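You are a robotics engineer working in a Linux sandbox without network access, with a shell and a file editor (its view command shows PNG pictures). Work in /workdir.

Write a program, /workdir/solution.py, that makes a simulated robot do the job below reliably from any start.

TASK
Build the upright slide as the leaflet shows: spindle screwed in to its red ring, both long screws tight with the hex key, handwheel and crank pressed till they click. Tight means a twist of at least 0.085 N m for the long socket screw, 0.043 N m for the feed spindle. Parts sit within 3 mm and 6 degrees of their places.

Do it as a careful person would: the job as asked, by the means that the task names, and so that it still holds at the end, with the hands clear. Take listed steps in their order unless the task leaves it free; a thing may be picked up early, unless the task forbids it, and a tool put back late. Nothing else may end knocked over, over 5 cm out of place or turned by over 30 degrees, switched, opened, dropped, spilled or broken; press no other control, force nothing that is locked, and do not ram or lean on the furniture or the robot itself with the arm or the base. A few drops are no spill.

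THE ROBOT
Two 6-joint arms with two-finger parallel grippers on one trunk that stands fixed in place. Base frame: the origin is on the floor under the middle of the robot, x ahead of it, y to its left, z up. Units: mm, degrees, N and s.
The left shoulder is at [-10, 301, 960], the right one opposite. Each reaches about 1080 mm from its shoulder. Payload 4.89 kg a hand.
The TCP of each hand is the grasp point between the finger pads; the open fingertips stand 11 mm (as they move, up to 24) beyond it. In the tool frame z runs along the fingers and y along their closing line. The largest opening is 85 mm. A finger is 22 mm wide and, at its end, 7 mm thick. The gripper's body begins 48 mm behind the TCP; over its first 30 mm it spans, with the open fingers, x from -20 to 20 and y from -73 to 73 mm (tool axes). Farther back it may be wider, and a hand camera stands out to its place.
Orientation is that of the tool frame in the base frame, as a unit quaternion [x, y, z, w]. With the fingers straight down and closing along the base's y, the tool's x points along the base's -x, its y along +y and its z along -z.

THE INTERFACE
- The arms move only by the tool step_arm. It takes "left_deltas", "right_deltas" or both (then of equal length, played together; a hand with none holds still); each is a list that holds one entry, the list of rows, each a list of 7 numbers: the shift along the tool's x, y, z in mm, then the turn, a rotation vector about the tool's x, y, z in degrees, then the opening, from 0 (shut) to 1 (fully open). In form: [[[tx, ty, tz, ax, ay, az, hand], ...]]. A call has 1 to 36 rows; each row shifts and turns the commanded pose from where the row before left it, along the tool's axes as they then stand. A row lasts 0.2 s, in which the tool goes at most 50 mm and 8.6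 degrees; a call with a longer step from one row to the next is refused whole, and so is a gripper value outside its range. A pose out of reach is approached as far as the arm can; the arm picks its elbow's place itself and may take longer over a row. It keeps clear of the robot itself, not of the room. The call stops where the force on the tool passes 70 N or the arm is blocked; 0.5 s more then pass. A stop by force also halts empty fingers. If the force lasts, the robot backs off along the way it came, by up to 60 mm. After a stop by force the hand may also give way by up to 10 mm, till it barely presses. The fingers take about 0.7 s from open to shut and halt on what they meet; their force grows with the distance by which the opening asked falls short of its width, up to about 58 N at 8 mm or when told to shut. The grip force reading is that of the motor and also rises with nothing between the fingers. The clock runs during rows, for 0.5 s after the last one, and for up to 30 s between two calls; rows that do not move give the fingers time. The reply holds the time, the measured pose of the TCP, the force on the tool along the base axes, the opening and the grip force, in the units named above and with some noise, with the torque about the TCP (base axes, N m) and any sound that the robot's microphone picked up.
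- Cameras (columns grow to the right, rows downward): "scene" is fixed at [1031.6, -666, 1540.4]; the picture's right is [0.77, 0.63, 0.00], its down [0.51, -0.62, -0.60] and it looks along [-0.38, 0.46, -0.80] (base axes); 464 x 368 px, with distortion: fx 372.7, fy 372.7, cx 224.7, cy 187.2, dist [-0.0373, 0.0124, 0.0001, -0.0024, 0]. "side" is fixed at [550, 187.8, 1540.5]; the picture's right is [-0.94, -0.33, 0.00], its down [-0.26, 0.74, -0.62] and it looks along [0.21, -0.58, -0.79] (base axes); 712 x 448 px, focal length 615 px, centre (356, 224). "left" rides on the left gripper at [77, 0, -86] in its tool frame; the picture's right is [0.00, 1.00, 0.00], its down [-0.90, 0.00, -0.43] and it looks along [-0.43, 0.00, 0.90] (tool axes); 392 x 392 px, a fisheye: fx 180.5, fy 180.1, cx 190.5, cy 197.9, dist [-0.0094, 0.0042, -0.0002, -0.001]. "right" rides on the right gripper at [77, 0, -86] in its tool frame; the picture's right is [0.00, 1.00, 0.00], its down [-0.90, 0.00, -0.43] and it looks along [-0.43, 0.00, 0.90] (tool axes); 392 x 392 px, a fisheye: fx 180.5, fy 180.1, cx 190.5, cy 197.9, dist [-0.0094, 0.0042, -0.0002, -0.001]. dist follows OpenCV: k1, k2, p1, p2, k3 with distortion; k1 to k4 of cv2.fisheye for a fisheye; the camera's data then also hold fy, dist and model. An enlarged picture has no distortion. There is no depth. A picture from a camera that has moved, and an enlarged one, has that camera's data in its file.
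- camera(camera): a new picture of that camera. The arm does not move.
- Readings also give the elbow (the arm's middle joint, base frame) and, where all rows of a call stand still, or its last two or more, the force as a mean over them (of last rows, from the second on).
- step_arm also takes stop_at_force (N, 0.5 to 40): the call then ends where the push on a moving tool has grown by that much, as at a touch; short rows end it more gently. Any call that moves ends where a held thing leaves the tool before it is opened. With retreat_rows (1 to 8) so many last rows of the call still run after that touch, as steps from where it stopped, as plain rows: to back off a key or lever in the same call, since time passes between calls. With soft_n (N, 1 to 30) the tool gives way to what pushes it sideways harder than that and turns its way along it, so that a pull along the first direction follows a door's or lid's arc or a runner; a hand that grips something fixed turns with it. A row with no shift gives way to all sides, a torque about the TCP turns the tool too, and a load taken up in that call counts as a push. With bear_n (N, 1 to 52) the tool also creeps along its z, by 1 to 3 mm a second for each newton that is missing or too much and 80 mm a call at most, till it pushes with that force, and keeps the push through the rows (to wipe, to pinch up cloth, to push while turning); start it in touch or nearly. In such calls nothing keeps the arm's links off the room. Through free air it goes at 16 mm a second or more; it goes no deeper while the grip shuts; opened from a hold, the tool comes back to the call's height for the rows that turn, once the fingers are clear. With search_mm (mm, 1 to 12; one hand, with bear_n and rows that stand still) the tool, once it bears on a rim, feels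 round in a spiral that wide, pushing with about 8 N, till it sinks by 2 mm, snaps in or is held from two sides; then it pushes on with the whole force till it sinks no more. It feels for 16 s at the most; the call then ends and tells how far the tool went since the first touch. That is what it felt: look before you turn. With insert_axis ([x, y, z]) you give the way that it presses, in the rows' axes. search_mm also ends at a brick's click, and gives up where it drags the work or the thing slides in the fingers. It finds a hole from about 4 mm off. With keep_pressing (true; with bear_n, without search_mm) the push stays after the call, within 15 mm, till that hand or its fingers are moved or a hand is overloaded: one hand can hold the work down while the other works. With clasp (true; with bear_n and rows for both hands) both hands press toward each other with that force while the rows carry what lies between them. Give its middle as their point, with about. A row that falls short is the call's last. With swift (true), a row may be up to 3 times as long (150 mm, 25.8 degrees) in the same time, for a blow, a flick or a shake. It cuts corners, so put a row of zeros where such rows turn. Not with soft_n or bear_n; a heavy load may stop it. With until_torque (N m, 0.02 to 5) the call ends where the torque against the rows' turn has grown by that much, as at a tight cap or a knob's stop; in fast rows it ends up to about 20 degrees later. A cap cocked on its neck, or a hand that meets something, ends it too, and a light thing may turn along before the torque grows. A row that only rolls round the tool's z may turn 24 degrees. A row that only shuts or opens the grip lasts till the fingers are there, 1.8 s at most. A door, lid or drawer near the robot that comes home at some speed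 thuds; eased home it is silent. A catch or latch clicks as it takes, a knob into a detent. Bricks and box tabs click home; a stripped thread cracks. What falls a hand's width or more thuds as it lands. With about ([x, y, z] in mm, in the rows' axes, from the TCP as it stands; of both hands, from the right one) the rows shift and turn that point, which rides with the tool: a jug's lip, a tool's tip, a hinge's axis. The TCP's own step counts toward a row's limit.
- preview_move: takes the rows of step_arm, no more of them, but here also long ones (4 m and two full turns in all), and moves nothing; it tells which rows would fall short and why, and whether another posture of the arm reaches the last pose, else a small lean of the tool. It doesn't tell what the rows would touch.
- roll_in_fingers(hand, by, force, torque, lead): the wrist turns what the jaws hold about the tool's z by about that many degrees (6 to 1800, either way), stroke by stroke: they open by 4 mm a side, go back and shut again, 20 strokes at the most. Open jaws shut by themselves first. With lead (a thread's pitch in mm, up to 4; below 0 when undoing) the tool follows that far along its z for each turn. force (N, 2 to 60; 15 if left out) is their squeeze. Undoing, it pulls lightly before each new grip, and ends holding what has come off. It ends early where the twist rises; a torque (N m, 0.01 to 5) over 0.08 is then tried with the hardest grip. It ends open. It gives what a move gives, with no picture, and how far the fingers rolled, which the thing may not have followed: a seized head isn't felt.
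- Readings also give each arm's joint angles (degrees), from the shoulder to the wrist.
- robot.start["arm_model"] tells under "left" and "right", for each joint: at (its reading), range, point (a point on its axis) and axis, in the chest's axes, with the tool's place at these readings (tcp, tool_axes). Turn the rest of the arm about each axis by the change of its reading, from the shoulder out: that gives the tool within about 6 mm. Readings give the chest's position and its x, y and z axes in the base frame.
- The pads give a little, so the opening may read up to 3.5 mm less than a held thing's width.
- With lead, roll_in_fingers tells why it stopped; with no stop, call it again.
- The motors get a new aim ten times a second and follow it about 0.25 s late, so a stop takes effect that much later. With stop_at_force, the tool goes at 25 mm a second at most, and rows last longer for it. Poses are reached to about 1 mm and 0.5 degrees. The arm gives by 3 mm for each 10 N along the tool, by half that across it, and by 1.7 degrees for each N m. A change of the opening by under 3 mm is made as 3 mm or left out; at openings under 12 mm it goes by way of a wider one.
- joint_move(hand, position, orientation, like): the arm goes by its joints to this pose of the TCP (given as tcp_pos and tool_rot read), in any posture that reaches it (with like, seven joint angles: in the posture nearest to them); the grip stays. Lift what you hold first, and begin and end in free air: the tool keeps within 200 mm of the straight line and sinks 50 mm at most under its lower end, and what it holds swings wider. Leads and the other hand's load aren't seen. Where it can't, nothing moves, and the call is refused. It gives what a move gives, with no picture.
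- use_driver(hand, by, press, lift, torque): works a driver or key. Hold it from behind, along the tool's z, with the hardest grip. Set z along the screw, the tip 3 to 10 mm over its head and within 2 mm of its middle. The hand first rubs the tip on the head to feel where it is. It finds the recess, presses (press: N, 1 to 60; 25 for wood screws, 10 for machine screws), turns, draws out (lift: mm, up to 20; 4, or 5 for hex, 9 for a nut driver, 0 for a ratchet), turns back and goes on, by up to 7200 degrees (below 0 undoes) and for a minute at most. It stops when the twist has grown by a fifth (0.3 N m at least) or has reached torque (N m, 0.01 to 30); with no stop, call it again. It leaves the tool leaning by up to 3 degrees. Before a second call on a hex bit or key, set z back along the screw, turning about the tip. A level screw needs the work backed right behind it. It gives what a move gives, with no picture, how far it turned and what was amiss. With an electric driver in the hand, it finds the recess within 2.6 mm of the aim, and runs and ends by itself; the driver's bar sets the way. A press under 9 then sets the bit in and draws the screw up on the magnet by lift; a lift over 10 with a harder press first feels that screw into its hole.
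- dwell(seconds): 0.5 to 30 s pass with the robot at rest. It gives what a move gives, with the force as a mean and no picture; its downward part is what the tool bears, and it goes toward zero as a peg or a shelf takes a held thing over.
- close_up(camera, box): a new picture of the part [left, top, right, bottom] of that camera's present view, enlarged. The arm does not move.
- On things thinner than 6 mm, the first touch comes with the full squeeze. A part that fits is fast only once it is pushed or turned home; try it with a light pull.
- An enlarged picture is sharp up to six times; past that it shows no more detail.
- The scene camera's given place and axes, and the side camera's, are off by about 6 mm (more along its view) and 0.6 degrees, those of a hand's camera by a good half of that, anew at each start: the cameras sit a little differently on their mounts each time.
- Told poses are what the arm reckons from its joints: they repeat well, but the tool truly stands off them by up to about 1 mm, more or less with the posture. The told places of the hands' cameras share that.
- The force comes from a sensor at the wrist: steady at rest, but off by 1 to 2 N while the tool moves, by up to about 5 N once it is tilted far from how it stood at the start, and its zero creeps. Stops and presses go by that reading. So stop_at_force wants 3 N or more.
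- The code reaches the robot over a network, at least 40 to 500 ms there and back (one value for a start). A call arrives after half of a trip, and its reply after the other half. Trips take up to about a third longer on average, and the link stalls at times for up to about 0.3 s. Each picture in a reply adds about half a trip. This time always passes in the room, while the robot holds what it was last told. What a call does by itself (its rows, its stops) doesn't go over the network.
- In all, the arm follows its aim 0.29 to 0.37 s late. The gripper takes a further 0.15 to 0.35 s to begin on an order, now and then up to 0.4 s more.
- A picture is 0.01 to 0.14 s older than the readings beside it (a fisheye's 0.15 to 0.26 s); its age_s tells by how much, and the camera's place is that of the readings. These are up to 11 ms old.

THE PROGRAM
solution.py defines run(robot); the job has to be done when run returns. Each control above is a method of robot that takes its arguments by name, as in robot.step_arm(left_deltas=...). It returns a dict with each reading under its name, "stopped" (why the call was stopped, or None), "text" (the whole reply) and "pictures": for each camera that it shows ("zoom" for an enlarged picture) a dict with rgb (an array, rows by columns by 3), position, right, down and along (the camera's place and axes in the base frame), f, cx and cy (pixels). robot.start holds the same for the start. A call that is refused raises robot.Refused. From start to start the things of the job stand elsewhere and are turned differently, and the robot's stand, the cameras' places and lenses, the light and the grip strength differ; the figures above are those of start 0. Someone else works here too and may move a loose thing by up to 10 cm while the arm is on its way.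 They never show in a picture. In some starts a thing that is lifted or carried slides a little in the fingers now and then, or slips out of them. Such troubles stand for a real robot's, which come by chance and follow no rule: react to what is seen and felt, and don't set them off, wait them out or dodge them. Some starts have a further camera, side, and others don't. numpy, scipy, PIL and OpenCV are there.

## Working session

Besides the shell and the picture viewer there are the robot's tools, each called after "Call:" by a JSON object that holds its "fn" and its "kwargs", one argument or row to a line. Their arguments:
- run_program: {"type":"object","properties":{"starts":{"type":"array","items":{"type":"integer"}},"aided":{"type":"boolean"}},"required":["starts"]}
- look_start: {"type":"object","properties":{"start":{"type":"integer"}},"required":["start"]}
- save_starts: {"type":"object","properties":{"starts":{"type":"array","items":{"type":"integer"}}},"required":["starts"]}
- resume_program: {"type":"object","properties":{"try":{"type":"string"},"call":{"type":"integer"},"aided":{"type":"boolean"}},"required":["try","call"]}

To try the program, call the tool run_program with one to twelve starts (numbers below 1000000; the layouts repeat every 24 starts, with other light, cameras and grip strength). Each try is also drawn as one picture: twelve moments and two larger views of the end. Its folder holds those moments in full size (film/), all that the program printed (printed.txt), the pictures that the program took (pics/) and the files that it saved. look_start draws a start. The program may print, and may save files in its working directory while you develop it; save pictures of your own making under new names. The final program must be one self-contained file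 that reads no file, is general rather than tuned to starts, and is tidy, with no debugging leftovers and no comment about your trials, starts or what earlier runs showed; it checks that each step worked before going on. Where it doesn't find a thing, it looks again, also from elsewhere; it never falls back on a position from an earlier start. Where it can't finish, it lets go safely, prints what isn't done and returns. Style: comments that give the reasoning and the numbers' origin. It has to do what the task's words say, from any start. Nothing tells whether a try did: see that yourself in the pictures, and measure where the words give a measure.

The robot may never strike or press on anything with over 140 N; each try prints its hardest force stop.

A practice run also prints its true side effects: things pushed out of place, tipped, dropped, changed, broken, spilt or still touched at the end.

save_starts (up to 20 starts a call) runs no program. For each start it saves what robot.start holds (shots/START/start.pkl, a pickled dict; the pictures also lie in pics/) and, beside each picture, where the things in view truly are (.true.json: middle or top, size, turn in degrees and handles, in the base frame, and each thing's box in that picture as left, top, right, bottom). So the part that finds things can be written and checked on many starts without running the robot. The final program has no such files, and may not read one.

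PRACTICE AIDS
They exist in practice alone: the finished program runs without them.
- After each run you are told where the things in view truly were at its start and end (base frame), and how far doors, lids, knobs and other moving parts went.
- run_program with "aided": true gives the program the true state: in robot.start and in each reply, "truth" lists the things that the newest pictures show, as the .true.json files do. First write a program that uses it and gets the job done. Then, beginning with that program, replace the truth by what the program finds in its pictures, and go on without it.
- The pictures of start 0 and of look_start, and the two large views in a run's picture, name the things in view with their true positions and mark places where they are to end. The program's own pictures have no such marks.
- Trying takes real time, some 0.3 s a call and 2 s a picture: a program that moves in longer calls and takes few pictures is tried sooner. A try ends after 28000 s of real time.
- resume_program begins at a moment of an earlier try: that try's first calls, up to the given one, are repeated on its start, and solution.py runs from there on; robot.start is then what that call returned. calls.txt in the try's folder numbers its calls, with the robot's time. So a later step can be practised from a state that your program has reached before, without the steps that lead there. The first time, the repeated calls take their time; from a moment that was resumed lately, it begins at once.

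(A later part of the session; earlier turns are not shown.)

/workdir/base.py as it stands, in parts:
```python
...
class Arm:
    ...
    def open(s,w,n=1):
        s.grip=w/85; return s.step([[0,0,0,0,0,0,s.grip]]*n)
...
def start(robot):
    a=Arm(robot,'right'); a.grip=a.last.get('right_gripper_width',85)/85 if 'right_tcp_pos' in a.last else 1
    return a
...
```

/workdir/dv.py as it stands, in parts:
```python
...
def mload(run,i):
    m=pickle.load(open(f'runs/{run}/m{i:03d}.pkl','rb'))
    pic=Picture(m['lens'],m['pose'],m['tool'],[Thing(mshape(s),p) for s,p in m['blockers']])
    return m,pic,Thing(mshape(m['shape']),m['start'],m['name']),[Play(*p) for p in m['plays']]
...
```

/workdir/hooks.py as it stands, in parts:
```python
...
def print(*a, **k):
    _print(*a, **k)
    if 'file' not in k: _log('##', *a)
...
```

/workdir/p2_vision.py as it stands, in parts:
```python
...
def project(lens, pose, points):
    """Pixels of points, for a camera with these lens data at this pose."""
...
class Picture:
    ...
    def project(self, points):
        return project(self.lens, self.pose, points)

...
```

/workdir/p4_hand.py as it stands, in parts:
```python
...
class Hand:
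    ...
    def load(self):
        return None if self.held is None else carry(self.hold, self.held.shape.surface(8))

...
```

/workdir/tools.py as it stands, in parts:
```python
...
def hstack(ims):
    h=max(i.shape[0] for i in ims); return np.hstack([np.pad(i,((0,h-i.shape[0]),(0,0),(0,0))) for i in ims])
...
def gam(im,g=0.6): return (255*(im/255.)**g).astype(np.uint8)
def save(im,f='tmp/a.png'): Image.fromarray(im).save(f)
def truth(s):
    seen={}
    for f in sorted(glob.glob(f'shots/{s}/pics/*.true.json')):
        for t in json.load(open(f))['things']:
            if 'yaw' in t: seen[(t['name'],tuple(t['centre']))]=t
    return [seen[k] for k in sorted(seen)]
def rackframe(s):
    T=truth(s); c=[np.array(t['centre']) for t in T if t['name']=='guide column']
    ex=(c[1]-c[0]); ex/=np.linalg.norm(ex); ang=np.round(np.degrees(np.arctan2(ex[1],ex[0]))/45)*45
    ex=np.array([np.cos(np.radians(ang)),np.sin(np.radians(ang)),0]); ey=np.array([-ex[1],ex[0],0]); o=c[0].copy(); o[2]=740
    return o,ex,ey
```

```bash
cd /workdir; grep -n "use_driver" runs/025_start0/calls.txt | head -20; grep -n "use_driver" runs/025_start45/calls.txt | head; sed -n 325,345p runs/025_start0/calls.txt | cut -c1-260; grep -n -A14 "use_driver" runs/025_start45/log.txt | cut -c1-400 | head -120
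```

```text
342:342 825.2 s use_driver
348:348 902.0 s use_driver
353:353 973.4 s use_driver
358:358 1050.7 s use_driver
366:366 1132.3 s use_driver
376:376 1210.3 s use_driver
390:390 1278.2 s use_driver
398:398 1354.6 s use_driver
406:406 1434.8 s use_driver
414:414 1511.3 s use_driver
420:420 1580.9 s use_driver
427:427 1652.5 s use_driver
441:441 1721.5 s use_driver
449:449 1787.8 s use_driver
456:456 1862.5 s use_driver
464:464 1943.4 s use_driver
472:472 2019.9 s use_driver
480:480 2098.0 s use_driver
494:494 2181.3 s use_driver
502:502 2225.8 s use_driver
330:330 819.2 s use_driver
335:335 880.5 s use_driver
343:343 955.9 s use_driver
351:351 1006.9 s use_driver
366:366 1101.8 s use_driver
371:371 1159.5 s use_driver
379:379 1235.3 s use_driver
386:386 1299.8 s use_driver
394:394 1376.2 s use_driver
402:402 1449.5 s use_driver
325 739.7 s step_arm
326 742.0 s step_arm
327 743.9 s step_arm
328 745.1 s step_arm
329 747.6 s step_arm
330 747.7 s close_up
331 749.7 s step_arm
332 749.7 s close_up
333 751.2 s step_arm
334 753.1 s step_arm
335 753.2 s close_up
336 755.1 s step_arm
337 755.2 s close_up
338 757.3 s step_arm
339 759.0 s step_arm
340 760.8 s step_arm
341 762.5 s step_arm
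342 825.2 s use_driver
343 826.7 s step_arm
344 828.3 s step_arm
345 828.4 s close_up
224:[ 819.2|330]     use_driver {'by': 3000, 'press': 10, 'lift': 5, 'torque': 0.15} [840.5, -558.4, 977.5] F [0.3, 0.0, -0.1] T [0.03, 0.04, -0.02] w 67.9  turned: 529.0
225-[ 825.6|333]   match66 measure_hold key q0.88 [-0.04 -0.04 -0.01  0.68 -0.21  0.02] [ 840.35 -558.15  885.41] truth blue hex key [-1.15  0.38  0.05] tilt 1
226-[ 825.6|333]   match67 measure_hold key q0.89 [ 0.32 -0.1  -0.04  1.68 -3.13  4.08] [ 841.49 -558.38  881.35] truth blue hex key [-3.16  0.9   4.13] tilt 1
227-[ 825.6|333] measure_hold (True, '[ -0.47  -0.19 101.5 ] z[-0.  0. -1.] yaw -90') cpu 0.4
228-[ 827.8|334]   settle [ 0.67 -0.03 -5.32] 0.91 [ 0.18 -0.02 -0.02] 0.32
229:[ 880.5|335]     use_driver {'by': 3000, 'press': 10, 'lift': 5, 'torque': 0.15} [841.2, -558.6, 978.9] F [0.5, -0.1, -0.4] T [0.02, 0.06, -0.01] w 67.9  turned: 250.0
230-[ 886.6|338]   match68 measure_hold key q0.86 [-0.04 -0.03 -0.04  0.   -0.01  0.04] [ 840.67 -558.15  884.47] truth blue hex key [-0.48  0.55 -0.02] tilt 0
231-[ 886.6|338]   match69 measure_hold key q0.88 [ 0.28 -0.04  0.01  0.93 -2.69  3.83] [ 841.77 -558.35  880.7 ] truth blue hex key [-2.4   0.98  3.76] tilt 0
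232-[ 886.6|338] measure_hold (True, '[ -0.47  -0.17 101.53] z[-0.  0. -1.] yaw -90') cpu 0.3
233-[ 894.0|342]   settle [ 0.37 -0.11 -5.08] 0.37 [ 0.17 -0.51 -0.38] 0.37 [-0.33 -0.21 -0.18] 0.37 [-0.23 -0.31  0.52] 0.37 [ 0.57  0.19 -0.18] 0.37
234:[ 955.9|343]     use_driver {'by': 3000, 'press': 10, 'lift': 5, 'torque': 0.15} [840.7, -559.7, 977.5] F [0.6, -0.4, -0.2] T [0.08, 0.09, 0.0] w 67.9  turned: 280.0
235-[ 962.1|346]   match70 measure_hold key q0.87 [ 0.01 -0.01 -0.02  0.03 -0.06  0.04] [ 841.54 -557.99  882.94] truth blue hex key [-0.66  0.08  0.52] tilt 0
236-[ 962.1|346]   match71 measure_hold key q0.90 [ 0.36 -0.03 -0.01  0.91 -2.81  3.91] [ 842.76 -558.26  879.08] truth blue hex key [-2.65  0.6   4.38] tilt 0
237-[ 962.1|346] measure_hold (True, '[ -0.48  -0.18 101.57] z[-0.  0. -1.] yaw -90') cpu 0.3
238-[ 969.4|350]   settle [-0.52 -0.15 -4.32] 0.43 [ 0.12 -0.48 -0.42] 0.30 [ 0.32 -0.58  0.28] 0.30 [0.02 0.32 0.18] 0.30 [ 0.22  0.32 -0.02] 0.30
239:[1006.9|351]     use_driver {'by': 3000, 'press': 10, 'lift': 5, 'torque': 0.15} [841.2, -559.3, 967.6] F [0.9, -0.4, 0.9] T [0.04, 0.1, 0.01] w 67.9 the twist has grown turned: 33.0
240-[1008.6|352] attempt ('=======', 'tighten', [('screw', -24.0)], True) cpu 3.5
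241-[1013.4|355] look tilt 0 dist 250 f 424 cpu 0.3
242-[1013.4|355]   match72 track_foot foot q0.97 [ 0.01  0.11 -0.03] [ 816.76 -554.43  740.56] truth slide foot [ 0.24 -0.57 -0.56] tilt 0
243-[1015.3|357] look tilt 0 dist 140 f 823 cpu 0.1
244-[1015.3|357]   match73 aim face q0.85 [ 0.25 -0.08] [ 793.54 -551.58  876.56] 
245-[1019.6|361]   match74 measure_hold key q0.86 [ 0.15  0.2  -0.06  0.18 -0.3   0.02] [ 793.43 -550.85  886.72] truth blue hex key [-0.76  0.13  0.74] tilt 1
246-[1019.6|361]   match75 measure_hold key q0.88 [ 0.29  0.15 -0.15  1.35 -3.78  5.16] [ 794.89 -551.2   881.62] truth blue hex key [-3.23  0.8   5.86] tilt 1
247-[1019.6|361] measure_hold (True, '[ -0.47  -0.58 101.59] z[-0.01  0.   -1.  ] yaw -90') cpu 0.3
248-[1026.9|365]   settle [ 0.26 -0.6  -5.15] 0.50 [ 0.34  0.86 -0.17] 0.28 [-0.56 -0.34  0.23] 0.28 [ 0.44  0.16 -0.57] 0.28 [-0.06 -0.14  0.03] 0.28
249:[1101.8|366]     use_driver {'by': 3000, 'press': 10, 'lift': 5, 'torque': 0.15} [793.8, -552.8, 979.3] F [0.7, -0.3, 0.1] T [0.06, 0.09, 0.01] w 67.9  turned: 70.0
250-[1108.1|369]   match76 measure_hold key q0.87 [ 0.12  0.1   0.04  0.31 -0.07  0.03] [ 793.25 -551.72  886.1 ] truth blue hex key [-0.56  0.7   0.35] tilt 0
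251-[1108.1|369]   match77 measure_hold key q0.91 [ 0.24  0.05 -0.08  1.19 -3.04  4.33] [ 794.68 -552.12  881.83] truth blue hex key [-2.76  1.35  4.63] tilt 0
252-[1108.1|369] measure_hold (True, '[ -0.01  -0.72 101.61] z[-0.01  0.01 -1.  ] yaw -90') cpu 0.3
253-[1110.2|370]   settle [ 0.49  0.2  -4.73] 0.50 [-0.05  0.2  -0.74] 0.27
254:[1159.5|371]     use_driver {'by': 3000, 'press': 10, 'lift': 5, 'torque': 0.15} [791.8, -551.2, 979.7] F [0.3, 0.0, 0.1] T [0.03, 0.04, 0.01] w 67.9  the right forearm leant on something, up to 9 N turned: 451.0
255-[1165.4|374]   match78 measure_hold key q0.85 [ 0.11  0.13  0.02 -0.04 -0.03  0.03] [ 793.11 -551.47  884.67] truth blue hex key [-1.3   0.67  0.78] tilt 1
256-[1165.4|374]   match79 measure_hold key q0.88 [ 0.25  0.11 -0.09  0.77 -2.98  4.31] [ 794.64 -551.9   880.43] truth blue hex key [-3.55  1.31  5.04] tilt 1
257-[1165.4|374] measure_hold (True, '[ -0.11  -0.92 101.63] z[-0.01  0.01 -1.  ] yaw -90') cpu 0.3
258-[1172.7|378]   settle [ 0.56  0.04 -4.56] 0.37 [-0.44 -0.06 -0.36] 0.37 [ 0.26  0.34 -0.36] 0.37 [-0.24  0.34 -0.06] 0.37 [ 0.06 -0.46  0.34] 0.37
259:[1235.3|379]     use_driver {'by': 3000, 'press': 10, 'lift': 5, 'torque': 0.15} [793.8, -548.9, 975.1] F [0.7, -0.2, 0.7] T [0.11, 0.1, 0.0] w 67.9 the bit has found no recess turned: 0.0
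260-[1238.9|382]   match80 measure_hold key q0.85 [ 0.12  0.2   0.03 -0.18 -0.02  0.03] [ 793.6  -551.88  884.64] truth blue hex key [-0.5   0.89  0.81] tilt 1
261-[1238.9|382]   match81 measure_hold key q0.88 [ 0.23  0.15 -0.09  0.67 -2.89  4.21] [ 795.02 -552.23  880.49] truth blue hex key [-2.66  1.49  4.96] tilt 1
262-[1238.9|382] measure_hold (True, '[ -0.44  -1.23 101.66] z[-0.01  0.01 -1.  ] yaw -90') cpu 0.3
263-[1244.5|385]   settle [ 0.02  0.57 -4.53] 0.17 [-0.18 -0.63 -0.43] 0.17 [-0.18  0.57  0.07] 0.17 [-0.08 -0.23 -0.03] 0.17
264:[1299.8|386]     use_driver {'by': 3000, 'press': 10, 'lift': 5, 'torque': 0.15} [792.0, -551.4, 977.9] F [0.9, -0.2, 0.3] T [0.05, 0.12, 0.0] w 67.9  the right forearm leant on something, up to 14 N turned: 874.0
265-[1305.8|389]   match82 measure_hold key q0.82 [ 0.09  0.09  0.02 -0.31 -0.01  0.03] [ 793.56 -551.67  882.  ] truth blue hex key [-1.48  1.52  0.45] tilt 1
266-[1305.8|389]   match83 measure_hold key q0.86 [ 0.23  0.05 -0.05  0.51 -2.64  3.89] [ 794.77 -551.93  878.17] truth blue hex key [-3.42  2.01  4.29] tilt 1
267-[1305.8|389] measure_hold (True, '[ -0.99  -1.37 101.7 ] z[-0.    0.01 -1.  ] yaw -90') cpu 0.3
268-[1313.3|393]   settle [ 0.15  0.47 -4.32] 0.38 [-0.15  0.27 -0.42] 0.38 [ 0.15 -0.73 -0.02] 0.38 [ 0.15  0.27 -0.52] 0.38 [-0.45  0.27  0.88] 0.38
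269:[1376.2|394]     use_driver {'by': 3000, 'press': 10, 'lift': 5, 'torque': 0.15} [792.8, -551.1, 971.9] F [0.7, -1.2, 0.6] T [0.04, 0.18, 0.01] w 67.9 the bit has found no recess the right forearm leant on something, up to 14 N turned: 0.0
270-[1379.3|397]   match84 measure_hold key q0.86 [ 0.06 -0.17  0.11 -0.18 -0.11  0.03] [ 793.96 -550.58  883.27] truth blue hex key [-1.69  1.01  1.18] tilt 1
271-[1379.3|397]   match85 measure_hold key q0.90 [ 0.23 -0.21  0.1   1.29 -2.79  3.88] [ 794.16 -550.49  879.46] truth blue hex key [-3.18  1.3   5.01] tilt 1
272-[1379.3|397] measure_hold (True, '[ -1.4   -0.98 101.73] z[-0.    0.01 -1.  ] yaw -90') cpu 0.3
273-[1386.6|401]   settle [-0.4  -0.92 -5.59] 0.53 [-0.64 -0.21  0.52] 0.34 [ 0.26  0.12 -0.28] 0.28 [ 0.26  0.12 -0.28] 0.28 [-0.14 -0.11  1.02] 0.34
274:[1449.5|402]     use_driver {'by': 3000, 'press': 10, 'lift': 5, 'torque': 0.15} [792.9, -549.0, 971.9] F [0.4, -0.4, 1.0] T [0.02, 0.04, 0.01] w 67.9 the bit has found no recess the right forearm leant on something, up to 11 N turned: 0.0
275-[1451.0|403] ##   setback: the screw does not come tight
276-[1455.5|407] look tilt 0 dist 250 f 423 cpu 0.3
277-[1455.5|407]   match86 track_foot foot q0.97 [-0.13 -0.16 -0.11] [ 816.6  -554.54  740.56] truth slide foot [ 0.4  -0.46 -0.56] tilt 0
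278-[1457.4|409] look tilt 0 dist 140 f 822 cpu 0.1
279-[1457.4|409]   match87 aim face q0.89 [0.15 0.12] [ 793.54 -551.52  872.68] 
280-[1461.6|413]   match88 measure_hold key q0.84 [-0.03  0.14 -0.01 -0.65  0.35  0.07] [ 794.88 -551.37  882.79] truth blue hex key [-2.35  1.13  0.66] tilt 1
281-[1461.6|413]   match89 measure_hold key q0.83 [ 0.25  0.08 -0.12  1.3  -2.83  3.93] [ 794.73 -551.29  878.95] truth blue hex key [-3.92  1.55  4.51] tilt 1
282-[1461.6|413] measure_hold (True, '[ -2.17  -1.23 101.8 ] z[ 0.01  0.01 -1.  ] yaw -90') cpu 0.3
283-[1468.9|417]   settle [-1.15  0.1  -5.11] 0.66 [ 0.26 -0.14 -0.1 ] 0.46 [-0.42 -0.23  0.  ] 0.24 [0.48 0.17 0.6 ] 0.24 [-0.42 -0.13 -0.2 ] 0.24
284:[1531.8|418]     use_driver {'by': 3000, 'press': 10, 'lift': 5, 'torque': 0.15} [791.1, -550.8, 971.6] F [0.5, -0.4, 0.7] T [0.09, 0.08, 0.01] w 67.9 the bit has found no recess turned: 0.0
285-[1534.9|421]   match90 measure_hold key q0.85 [ 0.03  0.06 -0.04  0.72 -0.63 -0.01] [ 793.26 -551.39  883.19] truth blue hex key [-2.85  1.61  1.27] tilt 2
286-[1534.9|421]   match91 measure_hold key q0.86 [ 0.2   0.02 -0.07  2.07 -3.12  3.61] [ 793.43 -551.33  879.6 ] truth blue hex key [-4.2   1.9   4.89] tilt 2
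287-[1534.9|421] measure_hold (True, '[ -1.56  -1.37 101.79] z[-0.    0.01 -1.  ] yaw -90') cpu 0.3
288-[1537.0|422]   settle [ 0.3   0.09 -5.51] 0.67 [-0.03  0.06  0.29] 0.37
289:[1599.8|423]     use_driver {'by': 3000, 'press': 10, 'lift': 5, 'torque': 0.15} [790.5, -547.8, 971.6] F [0.6, -0.3, 0.8] T [0.08, 0.09, 0.01] w 67.9 the bit has found no recess the right forearm leant on something, up to 8 N turned: 0.0
290-[1602.9|426]   match92 measure_hold key q0.84 [ 0.05 -0.04 -0.01  0.33 -0.06  0.03] [ 793.68 -551.2   883.08] truth blue hex key [-2.79  1.28  1.37] tilt 2
291-[1602.9|426]   match93 measure_hold key q0.85 [ 0.16 -0.05 -0.02  1.69 -2.23  3.16] [ 793.55 -551.11  879.99] truth blue hex key [-3.87  1.51  4.48] tilt 2
292-[1602.9|426] measure_hold (True, '[ -1.06  -1.31 101.82] z[-0.01  0.01 -1.  ] yaw -90') cpu 0.3
293-[1605.0|427]   settle [-0.01 -0.22 -5.4 ] 0.20 [ 0.19 -0.12  0.2 ] 0.20
294:[1667.7|428]     use_driver {'by': 3000, 'press': 10, 'lift': 5, 'torque': 0.15} [792.0, -548.6, 971.5] F [0.6, -0.9, 1.0] T [0.12, 0.03, -0.02] w 67.9 the bit has found no recess the right forearm leant on something, up to 18 N turned: 0.0
295-[1671.2|431]   match94 measure_hold key q0.87 [ 0.11 -0.07  0.   -0.31  0.29  0.06] [ 794.6  -551.46  882.63] truth blue hex key [-2.33  1.73  1.83] tilt 2
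296-[1671.2|431]   match95 measure_hold key q0.85 [ 0.25 -0.09 -0.06  1.75 -2.55  3.41] [ 793.95 -551.27  879.34] truth blue hex key [-3.51  2.03  5.14] tilt 2
297-[1671.2|431] measure_hold (True, '[ -1.3   -1.19 101.89] z[-0.    0.01 -1.  ] yaw -89') cpu 0.3
298-[1676.9|434]   settle [-1.    0.25 -4.94] 0.41 [-0.13  0.33 -0.74] 0.40 [-0.03 -0.67  0.56] 0.40 [-0.03 -0.07 -0.14] 0.40
299:[1739.8|435]     use_driver {'by': 3000, 'press': 10, 'lift': 5, 'torque': 0.15} [790.9, -548.8, 971.3] F [0.9, -0.7, 1.6] T [0.13, 0.06, 0.0] w 67.9 the bit has found no recess the right forearm leant on something, up to 24 N turned: 0.0
300-[1743.1|438]   match96 measure_hold key q0.85 [ 0.15 -0.03 -0.08 -0.06  0.02  0.02] [ 794.07 -551.59  882.98] truth blue hex key [-2.85  1.72  1.47] tilt 2
301-[1743.1|438]   match97 measure_hold key q0.85 [ 0.16 -0.01 -0.07  2.31 -2.6   2.89] [ 792.7  -551.21  880.2 ] truth blue hex key [-3.59  1.88  4.28] tilt 2
302-[1743.1|438] measure_hold (True, '[ -1.38  -1.21 101.91] z[-0.    0.01 -1.  ] yaw -89') cpu 0.4
303-[1750.5|442]   settle [-0.24  0.24 -5.31] 0.45 [-0.45  0.23 -0.21] 0.10 [ 0.35 -0.17 -0.31] 0.10 [-0.85 -0.45  0.39] 0.20 [ 0.45 -0.15 -0.61] 0.20
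304:[1816.5|443]     use_driver {'by': 3000, 'press': 10, 'lift': 5, 'torque': 0.15} [784.1, -546.9, 970.6] F [0.5, -0.4, 0.2] T [0.08, 0.07, 0.0] w 67.9  the right forearm leant on something, up to 12 N turned: 240.0
305-[1823.0|446]   match98 measure_hold key q0.82 [ 0.09  0.03 -0.   -0.08 -0.04  0.03] [ 793.62 -551.21  881.45] truth blue hex key [-3.5   1.07  2.  ] tilt 2
306-[1823.0|446]   match99 measure_hold key q0.83 [ 0.04  0.1  -0.05  2.29 -2.7   2.92] [ 792.25 -551.02  878.64] truth blue hex key [-4.25  1.34  4.85] tilt 2
307-[1823.0|446] measure_hold (True, '[ -1.55  -1.26 101.94] z[ 0.    0.01 -1.  ] yaw -89') cpu 0.3
308-[1830.3|450]   settle [ 0.17  0.   -4.44] 0.33 [-0.03  0.7  -0.74] 0.33 [ 0.07 -0.4   0.06] 0.33 [-0.03 -0.3  -0.14] 0.33 [-0.23  0.6  -0.04] 0.33
309:[1893.0|451]     use_driver {'by': 3000, 'press': 10, 'lift': 5, 'torque': 0.15} [792.0, -547.3, 970.8] F [0.0, -0.6, 1.0] T [0.15, 0.07, 0.02] w 67.9 the bit has found no recess the right forearm leant on something, up to 10 N turned: 0.0
310-[1894.5|452] ##   setback: the screw does not come tight
311-[1899.3|456] look tilt 0 dist 250 f 425 cpu 0.4
312-[1899.3|456]   match100 track_foot foot q0.97 [ 0.02  0.07 -0.31] [ 816.67 -554.85  740.56] truth slide foot [ 0.33 -0.15 -0.56] tilt 0
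313-[1901.3|458] look tilt 1 dist 140 f 824 cpu 0.2
314-[1901.3|458]   match101 aim face q0.84 [-0.03  0.27] [ 793.59 -551.56  872.01] 
315-[1905.8|462]   match102 measure_hold key q0.85 [ 0.17 -0.04 -0.05  0.26 -0.18  0.03] [ 793.68 -551.3   881.92] truth blue hex key [-2.87  1.42  1.53] tilt 3
316-[1905.8|462]   match103 measure_hold key q0.86 [ 0.12  0.05 -0.07  3.04 -3.13  3.24] [ 791.9  -551.01  878.84] truth blue hex key [-3.59  1.65  4.68] tilt 3
317-[1905.8|462] measure_hold (True, '[ -1.27  -1.23 101.97] z[-0.    0.01 -1.  ] yaw -89') cpu 0.4
318-[1913.2|466]   settle [-0.05  0.15 -4.91] 0.28 [-0.35  0.35  0.09] 0.28 [ 0.05 -0.55 -0.21] 0.28 [-0.25  0.35  0.49] 0.28 [-0.25 -0.35 -0.11] 0.28
319:[1975.9|467]     use_driver {'by': 3000, 'press': 10, 'lift': 5, 'torque': 0.15} [789.9, -545.8, 964.2] F [0.8, -1.1, 1.0] T [0.14, 0.05, 0.01] w 67.9 the bit has found no recess turned: 0.0
320-[1979.4|470]   match104 measure_hold key q0.85 [ 0.05  0.05  0.03  0.6  -0.23  0.02] [ 793.27 -551.03  881.42] truth blue hex key [-3.66  1.36  2.04] tilt 3
321-[1979.4|470]   match105 measure_hold key q0.83 [ 0.03  0.11 -0.04  2.56 -2.29  2.25] [ 791.99 -550.86  879.28] truth blue hex key [-4.14  1.57  4.22] tilt 3
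322-[1979.4|470] measure_hold (True, '[ -0.48  -1.29 101.98] z[-0.01  0.01 -1.  ] yaw -89') cpu 0.3
323-[1986.7|474]   settle [ 0.35 -0.41 -4.4 ] 0.53 [ 0.34  0.42 -0.62] 0.25 [-0.36 -0.68  0.18] 0.25 [ 0.04  0.42 -0.42] 0.25 [ 0.04 -0.48 -0.02] 0.25
324:[2019.5|475]     use_driver {'by': 3000, 'press': 10, 'lift': 5, 'torque': 0.15} [785.9, -546.9, 970.1] F [0.6, -1.1, 0.1] T [0.18, 0.07, -0.01] w 67.9 it turns freely and follows no thread the right forearm leant on something, up to 50 N hardest press of base, trunk or arm so far: 43 N turned: 419.0
325-[2026.2|478]   match106 measure_hold key q0.83 [ 0.01  0.05  0.02  0.28 -0.04  0.03] [ 793.69 -550.94  880.99] truth blue hex key [-3.05  1.    2.46] tilt 3
326-[2026.2|478]   match107 measure_hold key q0.86 [-0.03  0.1  -0.01  2.43 -2.23  2.38] [ 792.25 -550.69  878.76] truth blue hex key [-3.54  1.17  4.73] tilt 3
327-[2026.2|478] measure_hold (True, '[ -0.03  -1.34 102.  ] z[-0.02  0.01 -1.  ] yaw -89') cpu 0.3
328-[2028.3|479]   settle [-0.04 -0.39 -5.15] 0.44 [ 0.03 -0.22  0.24] 0.09
329:[2091.0|480]     use_driver {'by': 3000, 'press': 10, 'lift': 5, 'torque': 0.15} [791.5, -546.8, 969.7] F [0.4, -0.7, 0.3] T [0.13, 0.06, 0.02] w 67.9 the bit has found no recess the right forearm leant on something, up to 39 N hardest press of base, trunk or arm so far: 43 N turned: 0.0
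330-[2094.7|483]   match108 measure_hold key q0.86 [ 0.14 -0.13  0.02  0.43 -0.25  0.02] [ 794.61 -550.21  881.51] truth blue hex key [-3.69  1.56  1.94] tilt 3
331-[2094.7|483]   match109 measure_hold key q0.87 [-0.06  0.01  0.01  2.41 -2.06  2.06] [ 793.09 -550.07  879.58] truth blue hex key [-3.96  1.72  3.9 ] tilt 3
332-[2094.7|483] measure_hold (True, '[  0.46  -1.1  102.  ] z[-0.03  0.01 -1.  ] yaw -89') cpu 0.4
333-[2102.1|487]   settle [-0.78 -1.23 -5.66] 0.42 [ 0.14  0.54 -0.07] 0.43 [-0.26 -1.28 -1.16] 0.42 [-0.41 -0.67  0.04] 0.10 [-0.41 -0.57 -0.16] 0.07
334:[2164.8|488]     use_driver {'by': 3000, 'press': 10, 'lift': 5, 'torque': 0.15} [792.3, -547.6, 963.9] F [0.4, -0.9, 0.9] T [0.15, 0.03, 0.03] w 67.9 the bit has found no recess the right forearm leant on something, up to 33 N hardest press of base, trunk or arm so far: 43 N turned: 0.0
335-[2168.7|491]   match110 measure_hold key q0.84 [-0.01 -0.12  0.12  0.76 -0.31  0.01] [ 793.79 -550.09  881.03] truth blue hex key [-4.23  1.4   2.42] tilt 3
336-[2168.7|491]   match111 measure_hold key q0.88 [-0.18 -0.06  0.15  2.8  -1.79  1.66] [ 791.87 -549.68  879.53] truth blue hex key [-4.15  1.38  3.98] tilt 3
337-[2168.7|491] measure_hold (True, '[  1.45  -0.78 101.97] z[-0.04  0.01 -1.  ] yaw -89') cpu 0.4
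338-[2176.1|495]   settle [ 0.07 -1.29 -5.18] 0.68 [-1.14 -2.65 -1.9 ] 0.32 [-0.74 -2.35 -0.6 ] 0.32 [-0.82 -1.75 -0.3 ] 0.51 [-0.9  -1.09  0.68] 0.27
339:[2211.2|496]     use_driver {'by': 3000, 'press': 10, 'lift': 5, 'torque': 0.15} [793.1, -545.2, 970.0] F [0.9, -1.2, 6.2] T [0.11, -0.05, 0.03] w 67.9 the bit has found no recess the right forearm leant on something, up to 74 N hardest press of base, trunk or arm so far: 73 N turned: 0.0
340-[2214.9|498]     step_arm {} [792.1, -549.3, 979.1] F [0.2, -0.7, -0.2] T [0.11, 0.02, 0.02] w 67.9 stopped in row 9 (right hand): the arm was blocked (forearm on somethi the right forearm leant on something, up to 77 N hardest press of base, trunk or arm so far: 73 N stops so far: 1
341-[2214.9|498] ##   setback: a move was stopped in row 9 (right hand): the arm was blocked (forearm on something outside); the commanded pose is now the measured one
342-[2216.4|499]     step_arm {} [791.2, -549.2, 999.3] F [0.0, -1.1, -0.3] T [0.16, 0.0, 0.02] w 67.9 stopped in row 2 (right hand): the arm was blocked; the commanded pose the right forearm leant on something, up to 48 N hardest press of base, trunk or arm so far: 73 N stops so far: 2
343-[2216.4|499] look RAISED a move was stopped in row 2 (right hand): the arm was blocked; the commanded pose is now the measured one
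```

```bash
cd /workdir; grep -n "calibrate" runs/025_start0/log.txt | cut -c1-250; awk -F'|' '{split($2,a,"]"); if (a[1]+0>=316 && a[1]+0<=349) print}' runs/025_start0/log.txt | cut -c1-330; cat runs/025_start0/printed.txt | head; ls runs/025_start0 | grep -v "^m[0-9]" ; cat dv.py; ls *.py
```

```text
11:[  35.7| 20] calibrate (array([ 0.8 , -1.63, -6.71]), array([-0.2 , -0.17,  0.04]), np.float64(738.3139625446244)) cpu 0.1
14:[  48.5| 27] calibrate (array([ 0.75, -1.28, -8.18]), array([-0.28, -0.13, -0.01]), np.float64(739.4415445316389)) cpu 0.1
[ 724.5|317] attempt ('=======', 'fit', [('screw', 24.0)], True) cpu 1.8
[ 730.8|321] look tilt 0 dist 160 f 590 cpu 0.2
[ 730.8|321]   match60 inspect key q0.97 [ 0.05 -0.12  0.02] [ 775.59 -121.89  743.44] truth blue hex key [ 0.39 -0.21  1.01] tilt 0
[ 737.0|324]   settle [  0.43  -0.49 -14.49] 0.30 [-0.07  0.21  0.01] 0.30
[ 739.7|325]     step_arm {'stop_at_force': 6} [775.8, -121.9, 845.0] F [-0.1, 0.1, 0.6] T [-0.04, -0.02, 0.01] w 82.9 
[ 743.9|327] pick ('key', '[ 775.63 -121.69  844.81] z[-0. -0. -1.] yaw 0', 82, 'w', 67.9, 'hold', '[  0.52  -0.   101.96] z[-0. -0. -1.] yaw -90') cpu 0.0
[ 747.6|330] look tilt 0 dist 249 f 405 cpu 0.3
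[ 747.6|330]   match61 track_foot foot q0.98 [ 0.01 -0.33 -0.45] [ 834.37 -300.24  739.44] truth slide foot [ 0.63 -0.76  0.56] tilt 0
[ 749.7|332] look tilt 0 dist 140 f 823 cpu 0.2
[ 749.7|332]   match62 aim face q0.90 [-0.43  0.27] [ 847.33 -280.45  875.44] 
[ 753.1|335]   match63 measure_hold key q0.77 [ 0.11 -0.2   0.05 -0.44  0.6   0.05] [ 847.72 -280.31  884.49] truth blue hex key [ 0.6  -0.45  0.96] tilt 0
[ 753.1|335]   match64 measure_hold key q0.89 [ 0.26 -0.14  0.04 -1.04 -1.89  2.64] [ 851.25 -280.43  881.92] truth blue hex key [-2.38 -0.39  3.54] tilt 0
[ 753.1|335] measure_hold (True, '[ -3.15   0.29 104.59] z[ 0.01 -0.   -1.  ] yaw -90') cpu 0.4
[ 755.1|337]   match65 measure_hold key q0.90 [-0.12  0.09  0.06  0.44 -0.44  0.02] [ 847.04 -280.59  885.76] truth blue hex key [-2.37 -0.45  3.7 ] tilt 1
[ 755.1|337]   match66 measure_hold key q0.94 [-0.16  0.09  0.08  1.73 -1.81  1.65] [ 846.18 -280.57  884.15] truth blue hex key [-2.7  -0.47  5.32] tilt 1
[ 755.1|337] measure_hold (True, '[ -2.84   0.19 104.62] z[ 0.01 -0.   -1.  ] yaw -90') cpu 0.4
[ 762.5|341]   settle [ 0.25  0.18 -5.31] 0.35 [-0.55 -0.42  0.09] 0.35 [ 0.25  0.08 -0.01] 0.35 [ 0.35  0.08 -0.11] 0.35 [-0.15 -0.42 -0.41] 0.35
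[ 825.2|342]     use_driver {'by': 3000, 'press': 10, 'lift': 5, 'torque': 0.15} [845.7, -276.3, 976.8] F [0.6, -0.3, 0.4] T [-0.01, 0.04, 0.02] w 67.9 the bit has found no recess turned: 0.0
[ 828.3|345]   match67 measure_hold key q0.90 [-0.09  0.04  0.05  0.68 -0.02  0.05] [ 846.41 -280.83  885.52] truth blue hex key [-2.06 -0.21  3.93] tilt 1
[ 828.3|345]   match68 measure_hold key q0.92 [-0.05  0.05  0.03  1.57 -1.82  2.17] [ 846.67 -280.88  883.42] truth blue hex key [-3.14 -0.18  6.05] tilt 1
[ 828.3|345] measure_hold (True, '[ -1.69   0.17 104.67] z[-0.01 -0.   -1.  ] yaw -90') cpu 0.4
[ 832.2|347]   settle [ 1.07  0.28 -5.08] 0.85 [ 0.2  -0.19  0.69] 0.30 [ 0.2   0.11 -0.51] 0.30
[ 902.0|348]     use_driver {'by': 3000, 'press': 10, 'lift': 5, 'torque': 0.15} [847.6, -282.2, 978.8] F [0.9, 0.8, -0.4] T [-0.11, 0.12, 0.01] w 67.9  turned: 110.0
  setback: the screw does not come tight
  setback: the screw does not come tight
  setback: the screw does not come tight
  setback: the screw does not come tight
  setback: the screw does not come tight
  setback: the screw does not come tight
Not done: tightening a screw; tightening a screw; putting the key back; fitting the collar; fitting the handwheel; pressing the handwheel home; fitting the crank; pressing the crank home; leaving the key as it stood; clearing the hands
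calls.txt
film
film.png
log.txt
pics
printed.txt
solution.py
"""offline helpers: exec the parts, overlays"""
import sys, time, os
import tools
from tools import load, corr, hstack, vstack, gam, save, truth, rackframe, glob, json, pickle, Image
for f in ('p1_shapes.py','p2_vision.py','p3_bench.py','p4_hand.py','p5_grasp.py','p6_job.py'):
    if os.path.exists(f): exec(compile(open(f).read(),f,'exec'))
def overlay(pic,shape,pose,scale=1.5,g=0.7,text=None,crop=False):
    o=Outline(pic,shape,pose,[Play(X,1)],np.zeros(1))
    im=cv2.resize(gam(np.asarray(pic.lens['rgb']),g),None,fx=scale,fy=scale,interpolation=cv2.INTER_CUBIC)
    if len(o.points):
        px,n,_=o.at(np.zeros(1)); st=pic.edge_strength(px,n,1)
        q=(px+0.5)*scale-0.5
        for p,s in zip(q,st):
            cv2.circle(im,tuple(np.round(p).astype(int)),0 if scale<2.5 else 1,(255,255,0) if s>0.25 else (255,0,255),-1)
        if crop:
            lo=np.maximum(q.min(0)-25,0).astype(int); hi=(q.max(0)+25).astype(int); im=im[lo[1]:hi[1],lo[0]:hi[0]].copy()
    if text: cv2.putText(im,text,(3,12),0,0.42,(255,255,255))
    return im
def tile(ims,cols): return vstack([hstack(ims[i:i+cols]) for i in range(0,len(ims),cols)])
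def mshape(v):
    s=Shape(); s.__dict__.update(v); return s
def mload(run,i):
    m=pickle.load(open(f'runs/{run}/m{i:03d}.pkl','rb'))
    pic=Picture(m['lens'],m['pose'],m['tool'],[Thing(mshape(s),p) for s,p in m['blockers']])
    return m,pic,Thing(mshape(m['shape']),m['start'],m['name']),[Play(*p) for p in m['plays']]
def overlay(pic,thing,scale=1.5,g=0.7,text=None,crop=False):
    o=Outline(pic,thing,[Play(X,1)],np.zeros(1))
    im=cv2.resize(gam(np.asarray(pic.lens['rgb']),g),None,fx=scale,fy=scale,interpolation=cv2.INTER_CUBIC)
    if len(o.points):
        px,n,_=o.at(np.zeros(1)); st=pic.edge_strength(px,n,1); q=(px+0.5)*scale-0.5
        for p,s in zip(q,st): cv2.circle(im,tuple(np.round(p).astype(int)),0 if scale<2.5 else 1,(255,255,0) if s>0.25 else (255,0,255),-1)
        if crop:
            lo=np.maximum(q.min(0)-25,0).astype(int); hi=(q.max(0)+25).astype(int); im=im[lo[1]:hi[1],lo[0]:hi[0]].copy()
    if text: cv2.putText(im,text,(3,12),0,0.42,(255,255,255))
    return im
np.set_printoptions(precision=2,suppress=True,linewidth=200)
a1.py
a10.py
a11.py
a12.py
a2.py
a3.py
a4.py
a5.py
a6.py
a7.py
a8.py
a9.py
an1.py
an2.py
base.py
d1.py
d2.py
dbg1.py
dbg2.py
dv.py
ed.py
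fake.py
hooks.py
lay.py
mock.py
p1_shapes.py
p2_vision.py
p3_bench.py
p4_hand.py
p5_grasp.py
p6_job.py
plan_test.py
sheet.py
solution.py
t1.py
tools.py
```

```bash
cd /workdir; cat > tmp/v.py <<'E'
import sys; sys.path.insert(0,'/workdir')
from dv import *
ims=[]
for run,i in (('025_start0',62),('025_start45',73),('025_start0',63)):
    m,pic,th,pl=mload(run,i); im=gam(np.asarray(pic.lens['rgb']),0.5); print(im.shape)
    if i!=63:
        c=pic.project(m['found'][:3,3]).astype(int); im=im[c[1]-60:c[1]+60,c[0]-60:c[0]+60]
    ims.append(cv2.resize(im,(480,480),interpolation=cv2.INTER_CUBIC))
save(hstack(ims),'tmp/v.png') if 0 else cv2.imwrite('tmp/v.png',np.hstack(ims)[...,::-1])
E
python3 tmp/v.py; python3 -c "
import json,glob
f=sorted(glob.glob('shots/0/pics/*.true.json'))[0]; 
for t in json.load(open(f))[:40] if isinstance(json.load(open(f)),list) else json.load(open(f)).items(): print(t)" | cut -c1-250 | head -30
```

```text
(392, 392, 3)
(392, 392, 3)
(392, 392, 3)
('time_s', 0.0)
('things', [{'name': 'slide foot', 'centre': [836.0, -300.0, 751.0], 'size': [116.0, 76.0, 22.0], 'yaw': 58.0, 'tilt': 0, 'foot_top_z': [740.0, 762.0], 'box': [81, 232, 108, 261]}, {'name': 'guide column', 'centre': [685.0, -190.0, 794.0], 'size': [1
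```

View /workdir/tmp/v.png

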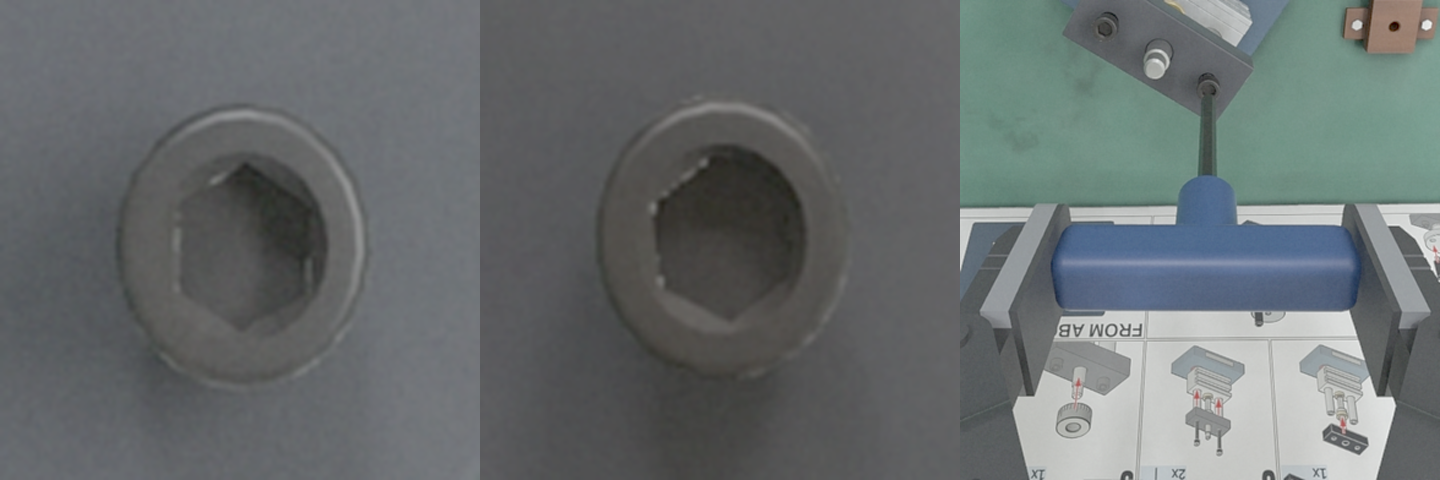

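```bash
cd /workdir; grep -n "read_label\|survey\|relocate" runs/025_start0/log.txt | cut -c1-700; python3 - <<'E'
from dv import *
s=pickle.load(open('shots/0/start.pkl','rb')); print(s.keys()); print({k:v for k,v in s['pictures']['right'].items() if k!='rgb'}); print(s['arm_model']['right']); print(rackframe(0))
for t in truth(0): print({k:v for k,v in t.items() if k!='box'})
E
```

```text
17:[  67.6| 40] survey [('foot', [835.0, -300.0, 750.0]), ('table', [632.0, -77.0, 760.0]), ('handwheel', [709.0, -440.0, 747.0]), ('head plate', [703.0, -364.0, 747.0]), ('collar', [652.0, -507.0, 745.0]), ('crank', [612.0, -183.0, 746.0]), ('thrust ring', [670.0, -317.0, 743.0]), ('buffer ring', [836.0, -529.0, 743.0]), ('buffer ring', [664.0, -272.0, 743.0])] cpu 8.8
21:[  82.5| 44] read_label -122.49766437886929 cpu 0.1
dict_keys(['stopped', 'text', 'time', 'left_tcp_pos', 'left_tool_rot', 'left_ft_force', 'left_torque', 'left_gripper_width', 'left_grasp_force', 'left_joint angles', 'left_elbow', 'right_tcp_pos', 'right_tool_rot', 'right_ft_force', 'right_torque', 'right_gripper_width', 'right_grasp_force', 'right_joint angles', 'right_elbow', 'chest position', 'chest axes', 'pictures', 'arm_model'])
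{'position': array([ 445.9, -485.8, 1134.1]), 'right': array([0., 1., 0.]), 'down': array([ 0.9 , -0.  ,  0.43]), 'along': array([ 0.43,  0.  , -0.9 ]), 'f': 180.5, 'cx': 190.5, 'cy': 197.9, 'fy': 180.1, 'dist': array([-0.01,  0.  , -0.  , -0.  ]), 'model': 'fisheye', 'age_s': 0.186}
{'at': [-24.73, -4.36, 0.0, 108.12, 103.6, 89.93, -24.72], 'range': [[-170.0, 170.0], [-95.0, 112.0], [0.0, 0.0], [2.0, 164.0], [-66.0, 273.0], [-170.0, 170.0], [-175.0, 175.0]], 'point': [[60.0, -420.0, 0.0], [117.7, -294.7, 0.0], [117.7, -294.7, 0.0], [33.6, -400.1, 423.8], [379.4, -559.4, 330.5], [432.6, -444.1, 330.5], [523.2, -485.7, 230.2]], 'axis': [[0.0, 0.0, 1.0], [0.4184, 0.9083, 0.0], [0.0, 0.0, 0.0], [0.4184, 0.9083, 0.0], [-0.4184, -0.9083, 0.0], [-0.9083, 0.4184, 0.003], [-0.0022, 0.0023, -1.0]], 'slides': [False, False, False, False, False, False, False], 'tcp': [522.9, -485.4, 88.2], 'tool_axes': [[-1.0, 0.0001, 0.0022], [0.0001, 1.0, 0.0023], [-0.0022, 0.0023, -1.0]]}
(array([ 685., -190.,  740.]), array([1., 0., 0.]), array([-0.,  1.,  0.]))
{'name': 'crank handle', 'centre': [613.0, -183.0, 746.0], 'size': [13.0, 13.0, 36.0], 'yaw': 57.0, 'tilt': 90, 'foot_top_z': [740.0, 753.0]}
{'name': 'feed spindle', 'centre': [775.0, -190.0, 786.0], 'size': [18.0, 18.0, 85.0], 'yaw': -90.0, 'tilt': 0, 'foot_top_z': [744.0, 829.0]}
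{'name': 'graduated collar', 'centre': [652.0, -508.0, 746.0], 'size': [26.0, 25.0, 12.0], 'yaw': -6.0, 'tilt': 0, 'foot_top_z': [740.0, 752.0]}
{'name': 'guide column', 'centre': [685.0, -190.0, 794.0], 'size': [14.0, 13.0, 100.0], 'yaw': -90.0, 'tilt': 0, 'foot_top_z': [744.0, 844.0]}
{'name': 'guide column', 'centre': [730.0, -190.0, 794.0], 'size': [14.0, 13.0, 100.0], 'yaw': -90.0, 'tilt': 0, 'foot_top_z': [744.0, 844.0]}
{'name': 'head plate', 'centre': [703.0, -364.0, 748.0], 'size': [76.0, 32.0, 16.0], 'yaw': -175.0, 'tilt': 0, 'foot_top_z': [740.0, 756.0]}
{'name': 'long socket screw', 'centre': [684.0, -122.0, 806.0], 'size': [10.0, 10.0, 124.0], 'yaw': -90.0, 'tilt': 2, 'foot_top_z': [744.0, 868.0]}
{'name': 'long socket screw', 'centre': [720.0, -122.0, 806.0], 'size': [10.0, 10.0, 124.0], 'yaw': -90.0, 'tilt': 2, 'foot_top_z': [744.0, 868.0]}
{'name': 'red buffer ring', 'centre': [665.0, -272.0, 744.0], 'size': [24.0, 23.0, 8.0], 'yaw': 32.0, 'tilt': 0, 'foot_top_z': [740.0, 748.0]}
{'name': 'red buffer ring', 'centre': [836.0, -531.0, 744.0], 'size': [24.0, 23.0, 8.0], 'yaw': -68.0, 'tilt': 0, 'foot_top_z': [740.0, 748.0]}
{'name': 'short shaft', 'centre': [715.0, -10.0, 767.0], 'size': [8.0, 8.0, 46.0], 'yaw': -90.0, 'tilt': 0, 'foot_top_z': [744.0, 790.0]}
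{'name': 'slide foot', 'centre': [836.0, -300.0, 751.0], 'size': [116.0, 76.0, 22.0], 'yaw': 58.0, 'tilt': 0, 'foot_top_z': [740.0, 762.0]}
{'name': 'slide handwheel', 'centre': [710.0, -440.0, 748.0], 'size': [54.0, 54.0, 16.0], 'yaw': 87.0, 'tilt': 0, 'foot_top_z': [740.0, 756.0]}
{'name': 'slide table', 'centre': [633.0, -77.0, 761.0], 'size': [76.0, 34.0, 42.0], 'yaw': -90.0, 'tilt': 0, 'foot_top_z': [740.0, 782.0]}
{'name': 'stepped shaft', 'centre': [680.0, -10.0, 774.0], 'size': [8.0, 8.0, 60.0], 'yaw': -90.0, 'tilt': 0, 'foot_top_z': [744.0, 804.0]}
{'name': 'thrust ring', 'centre': [671.0, -317.0, 743.0], 'size': [20.0, 19.0, 7.0], 'yaw': 68.0, 'tilt': 0, 'foot_top_z': [740.0, 747.0]}
```

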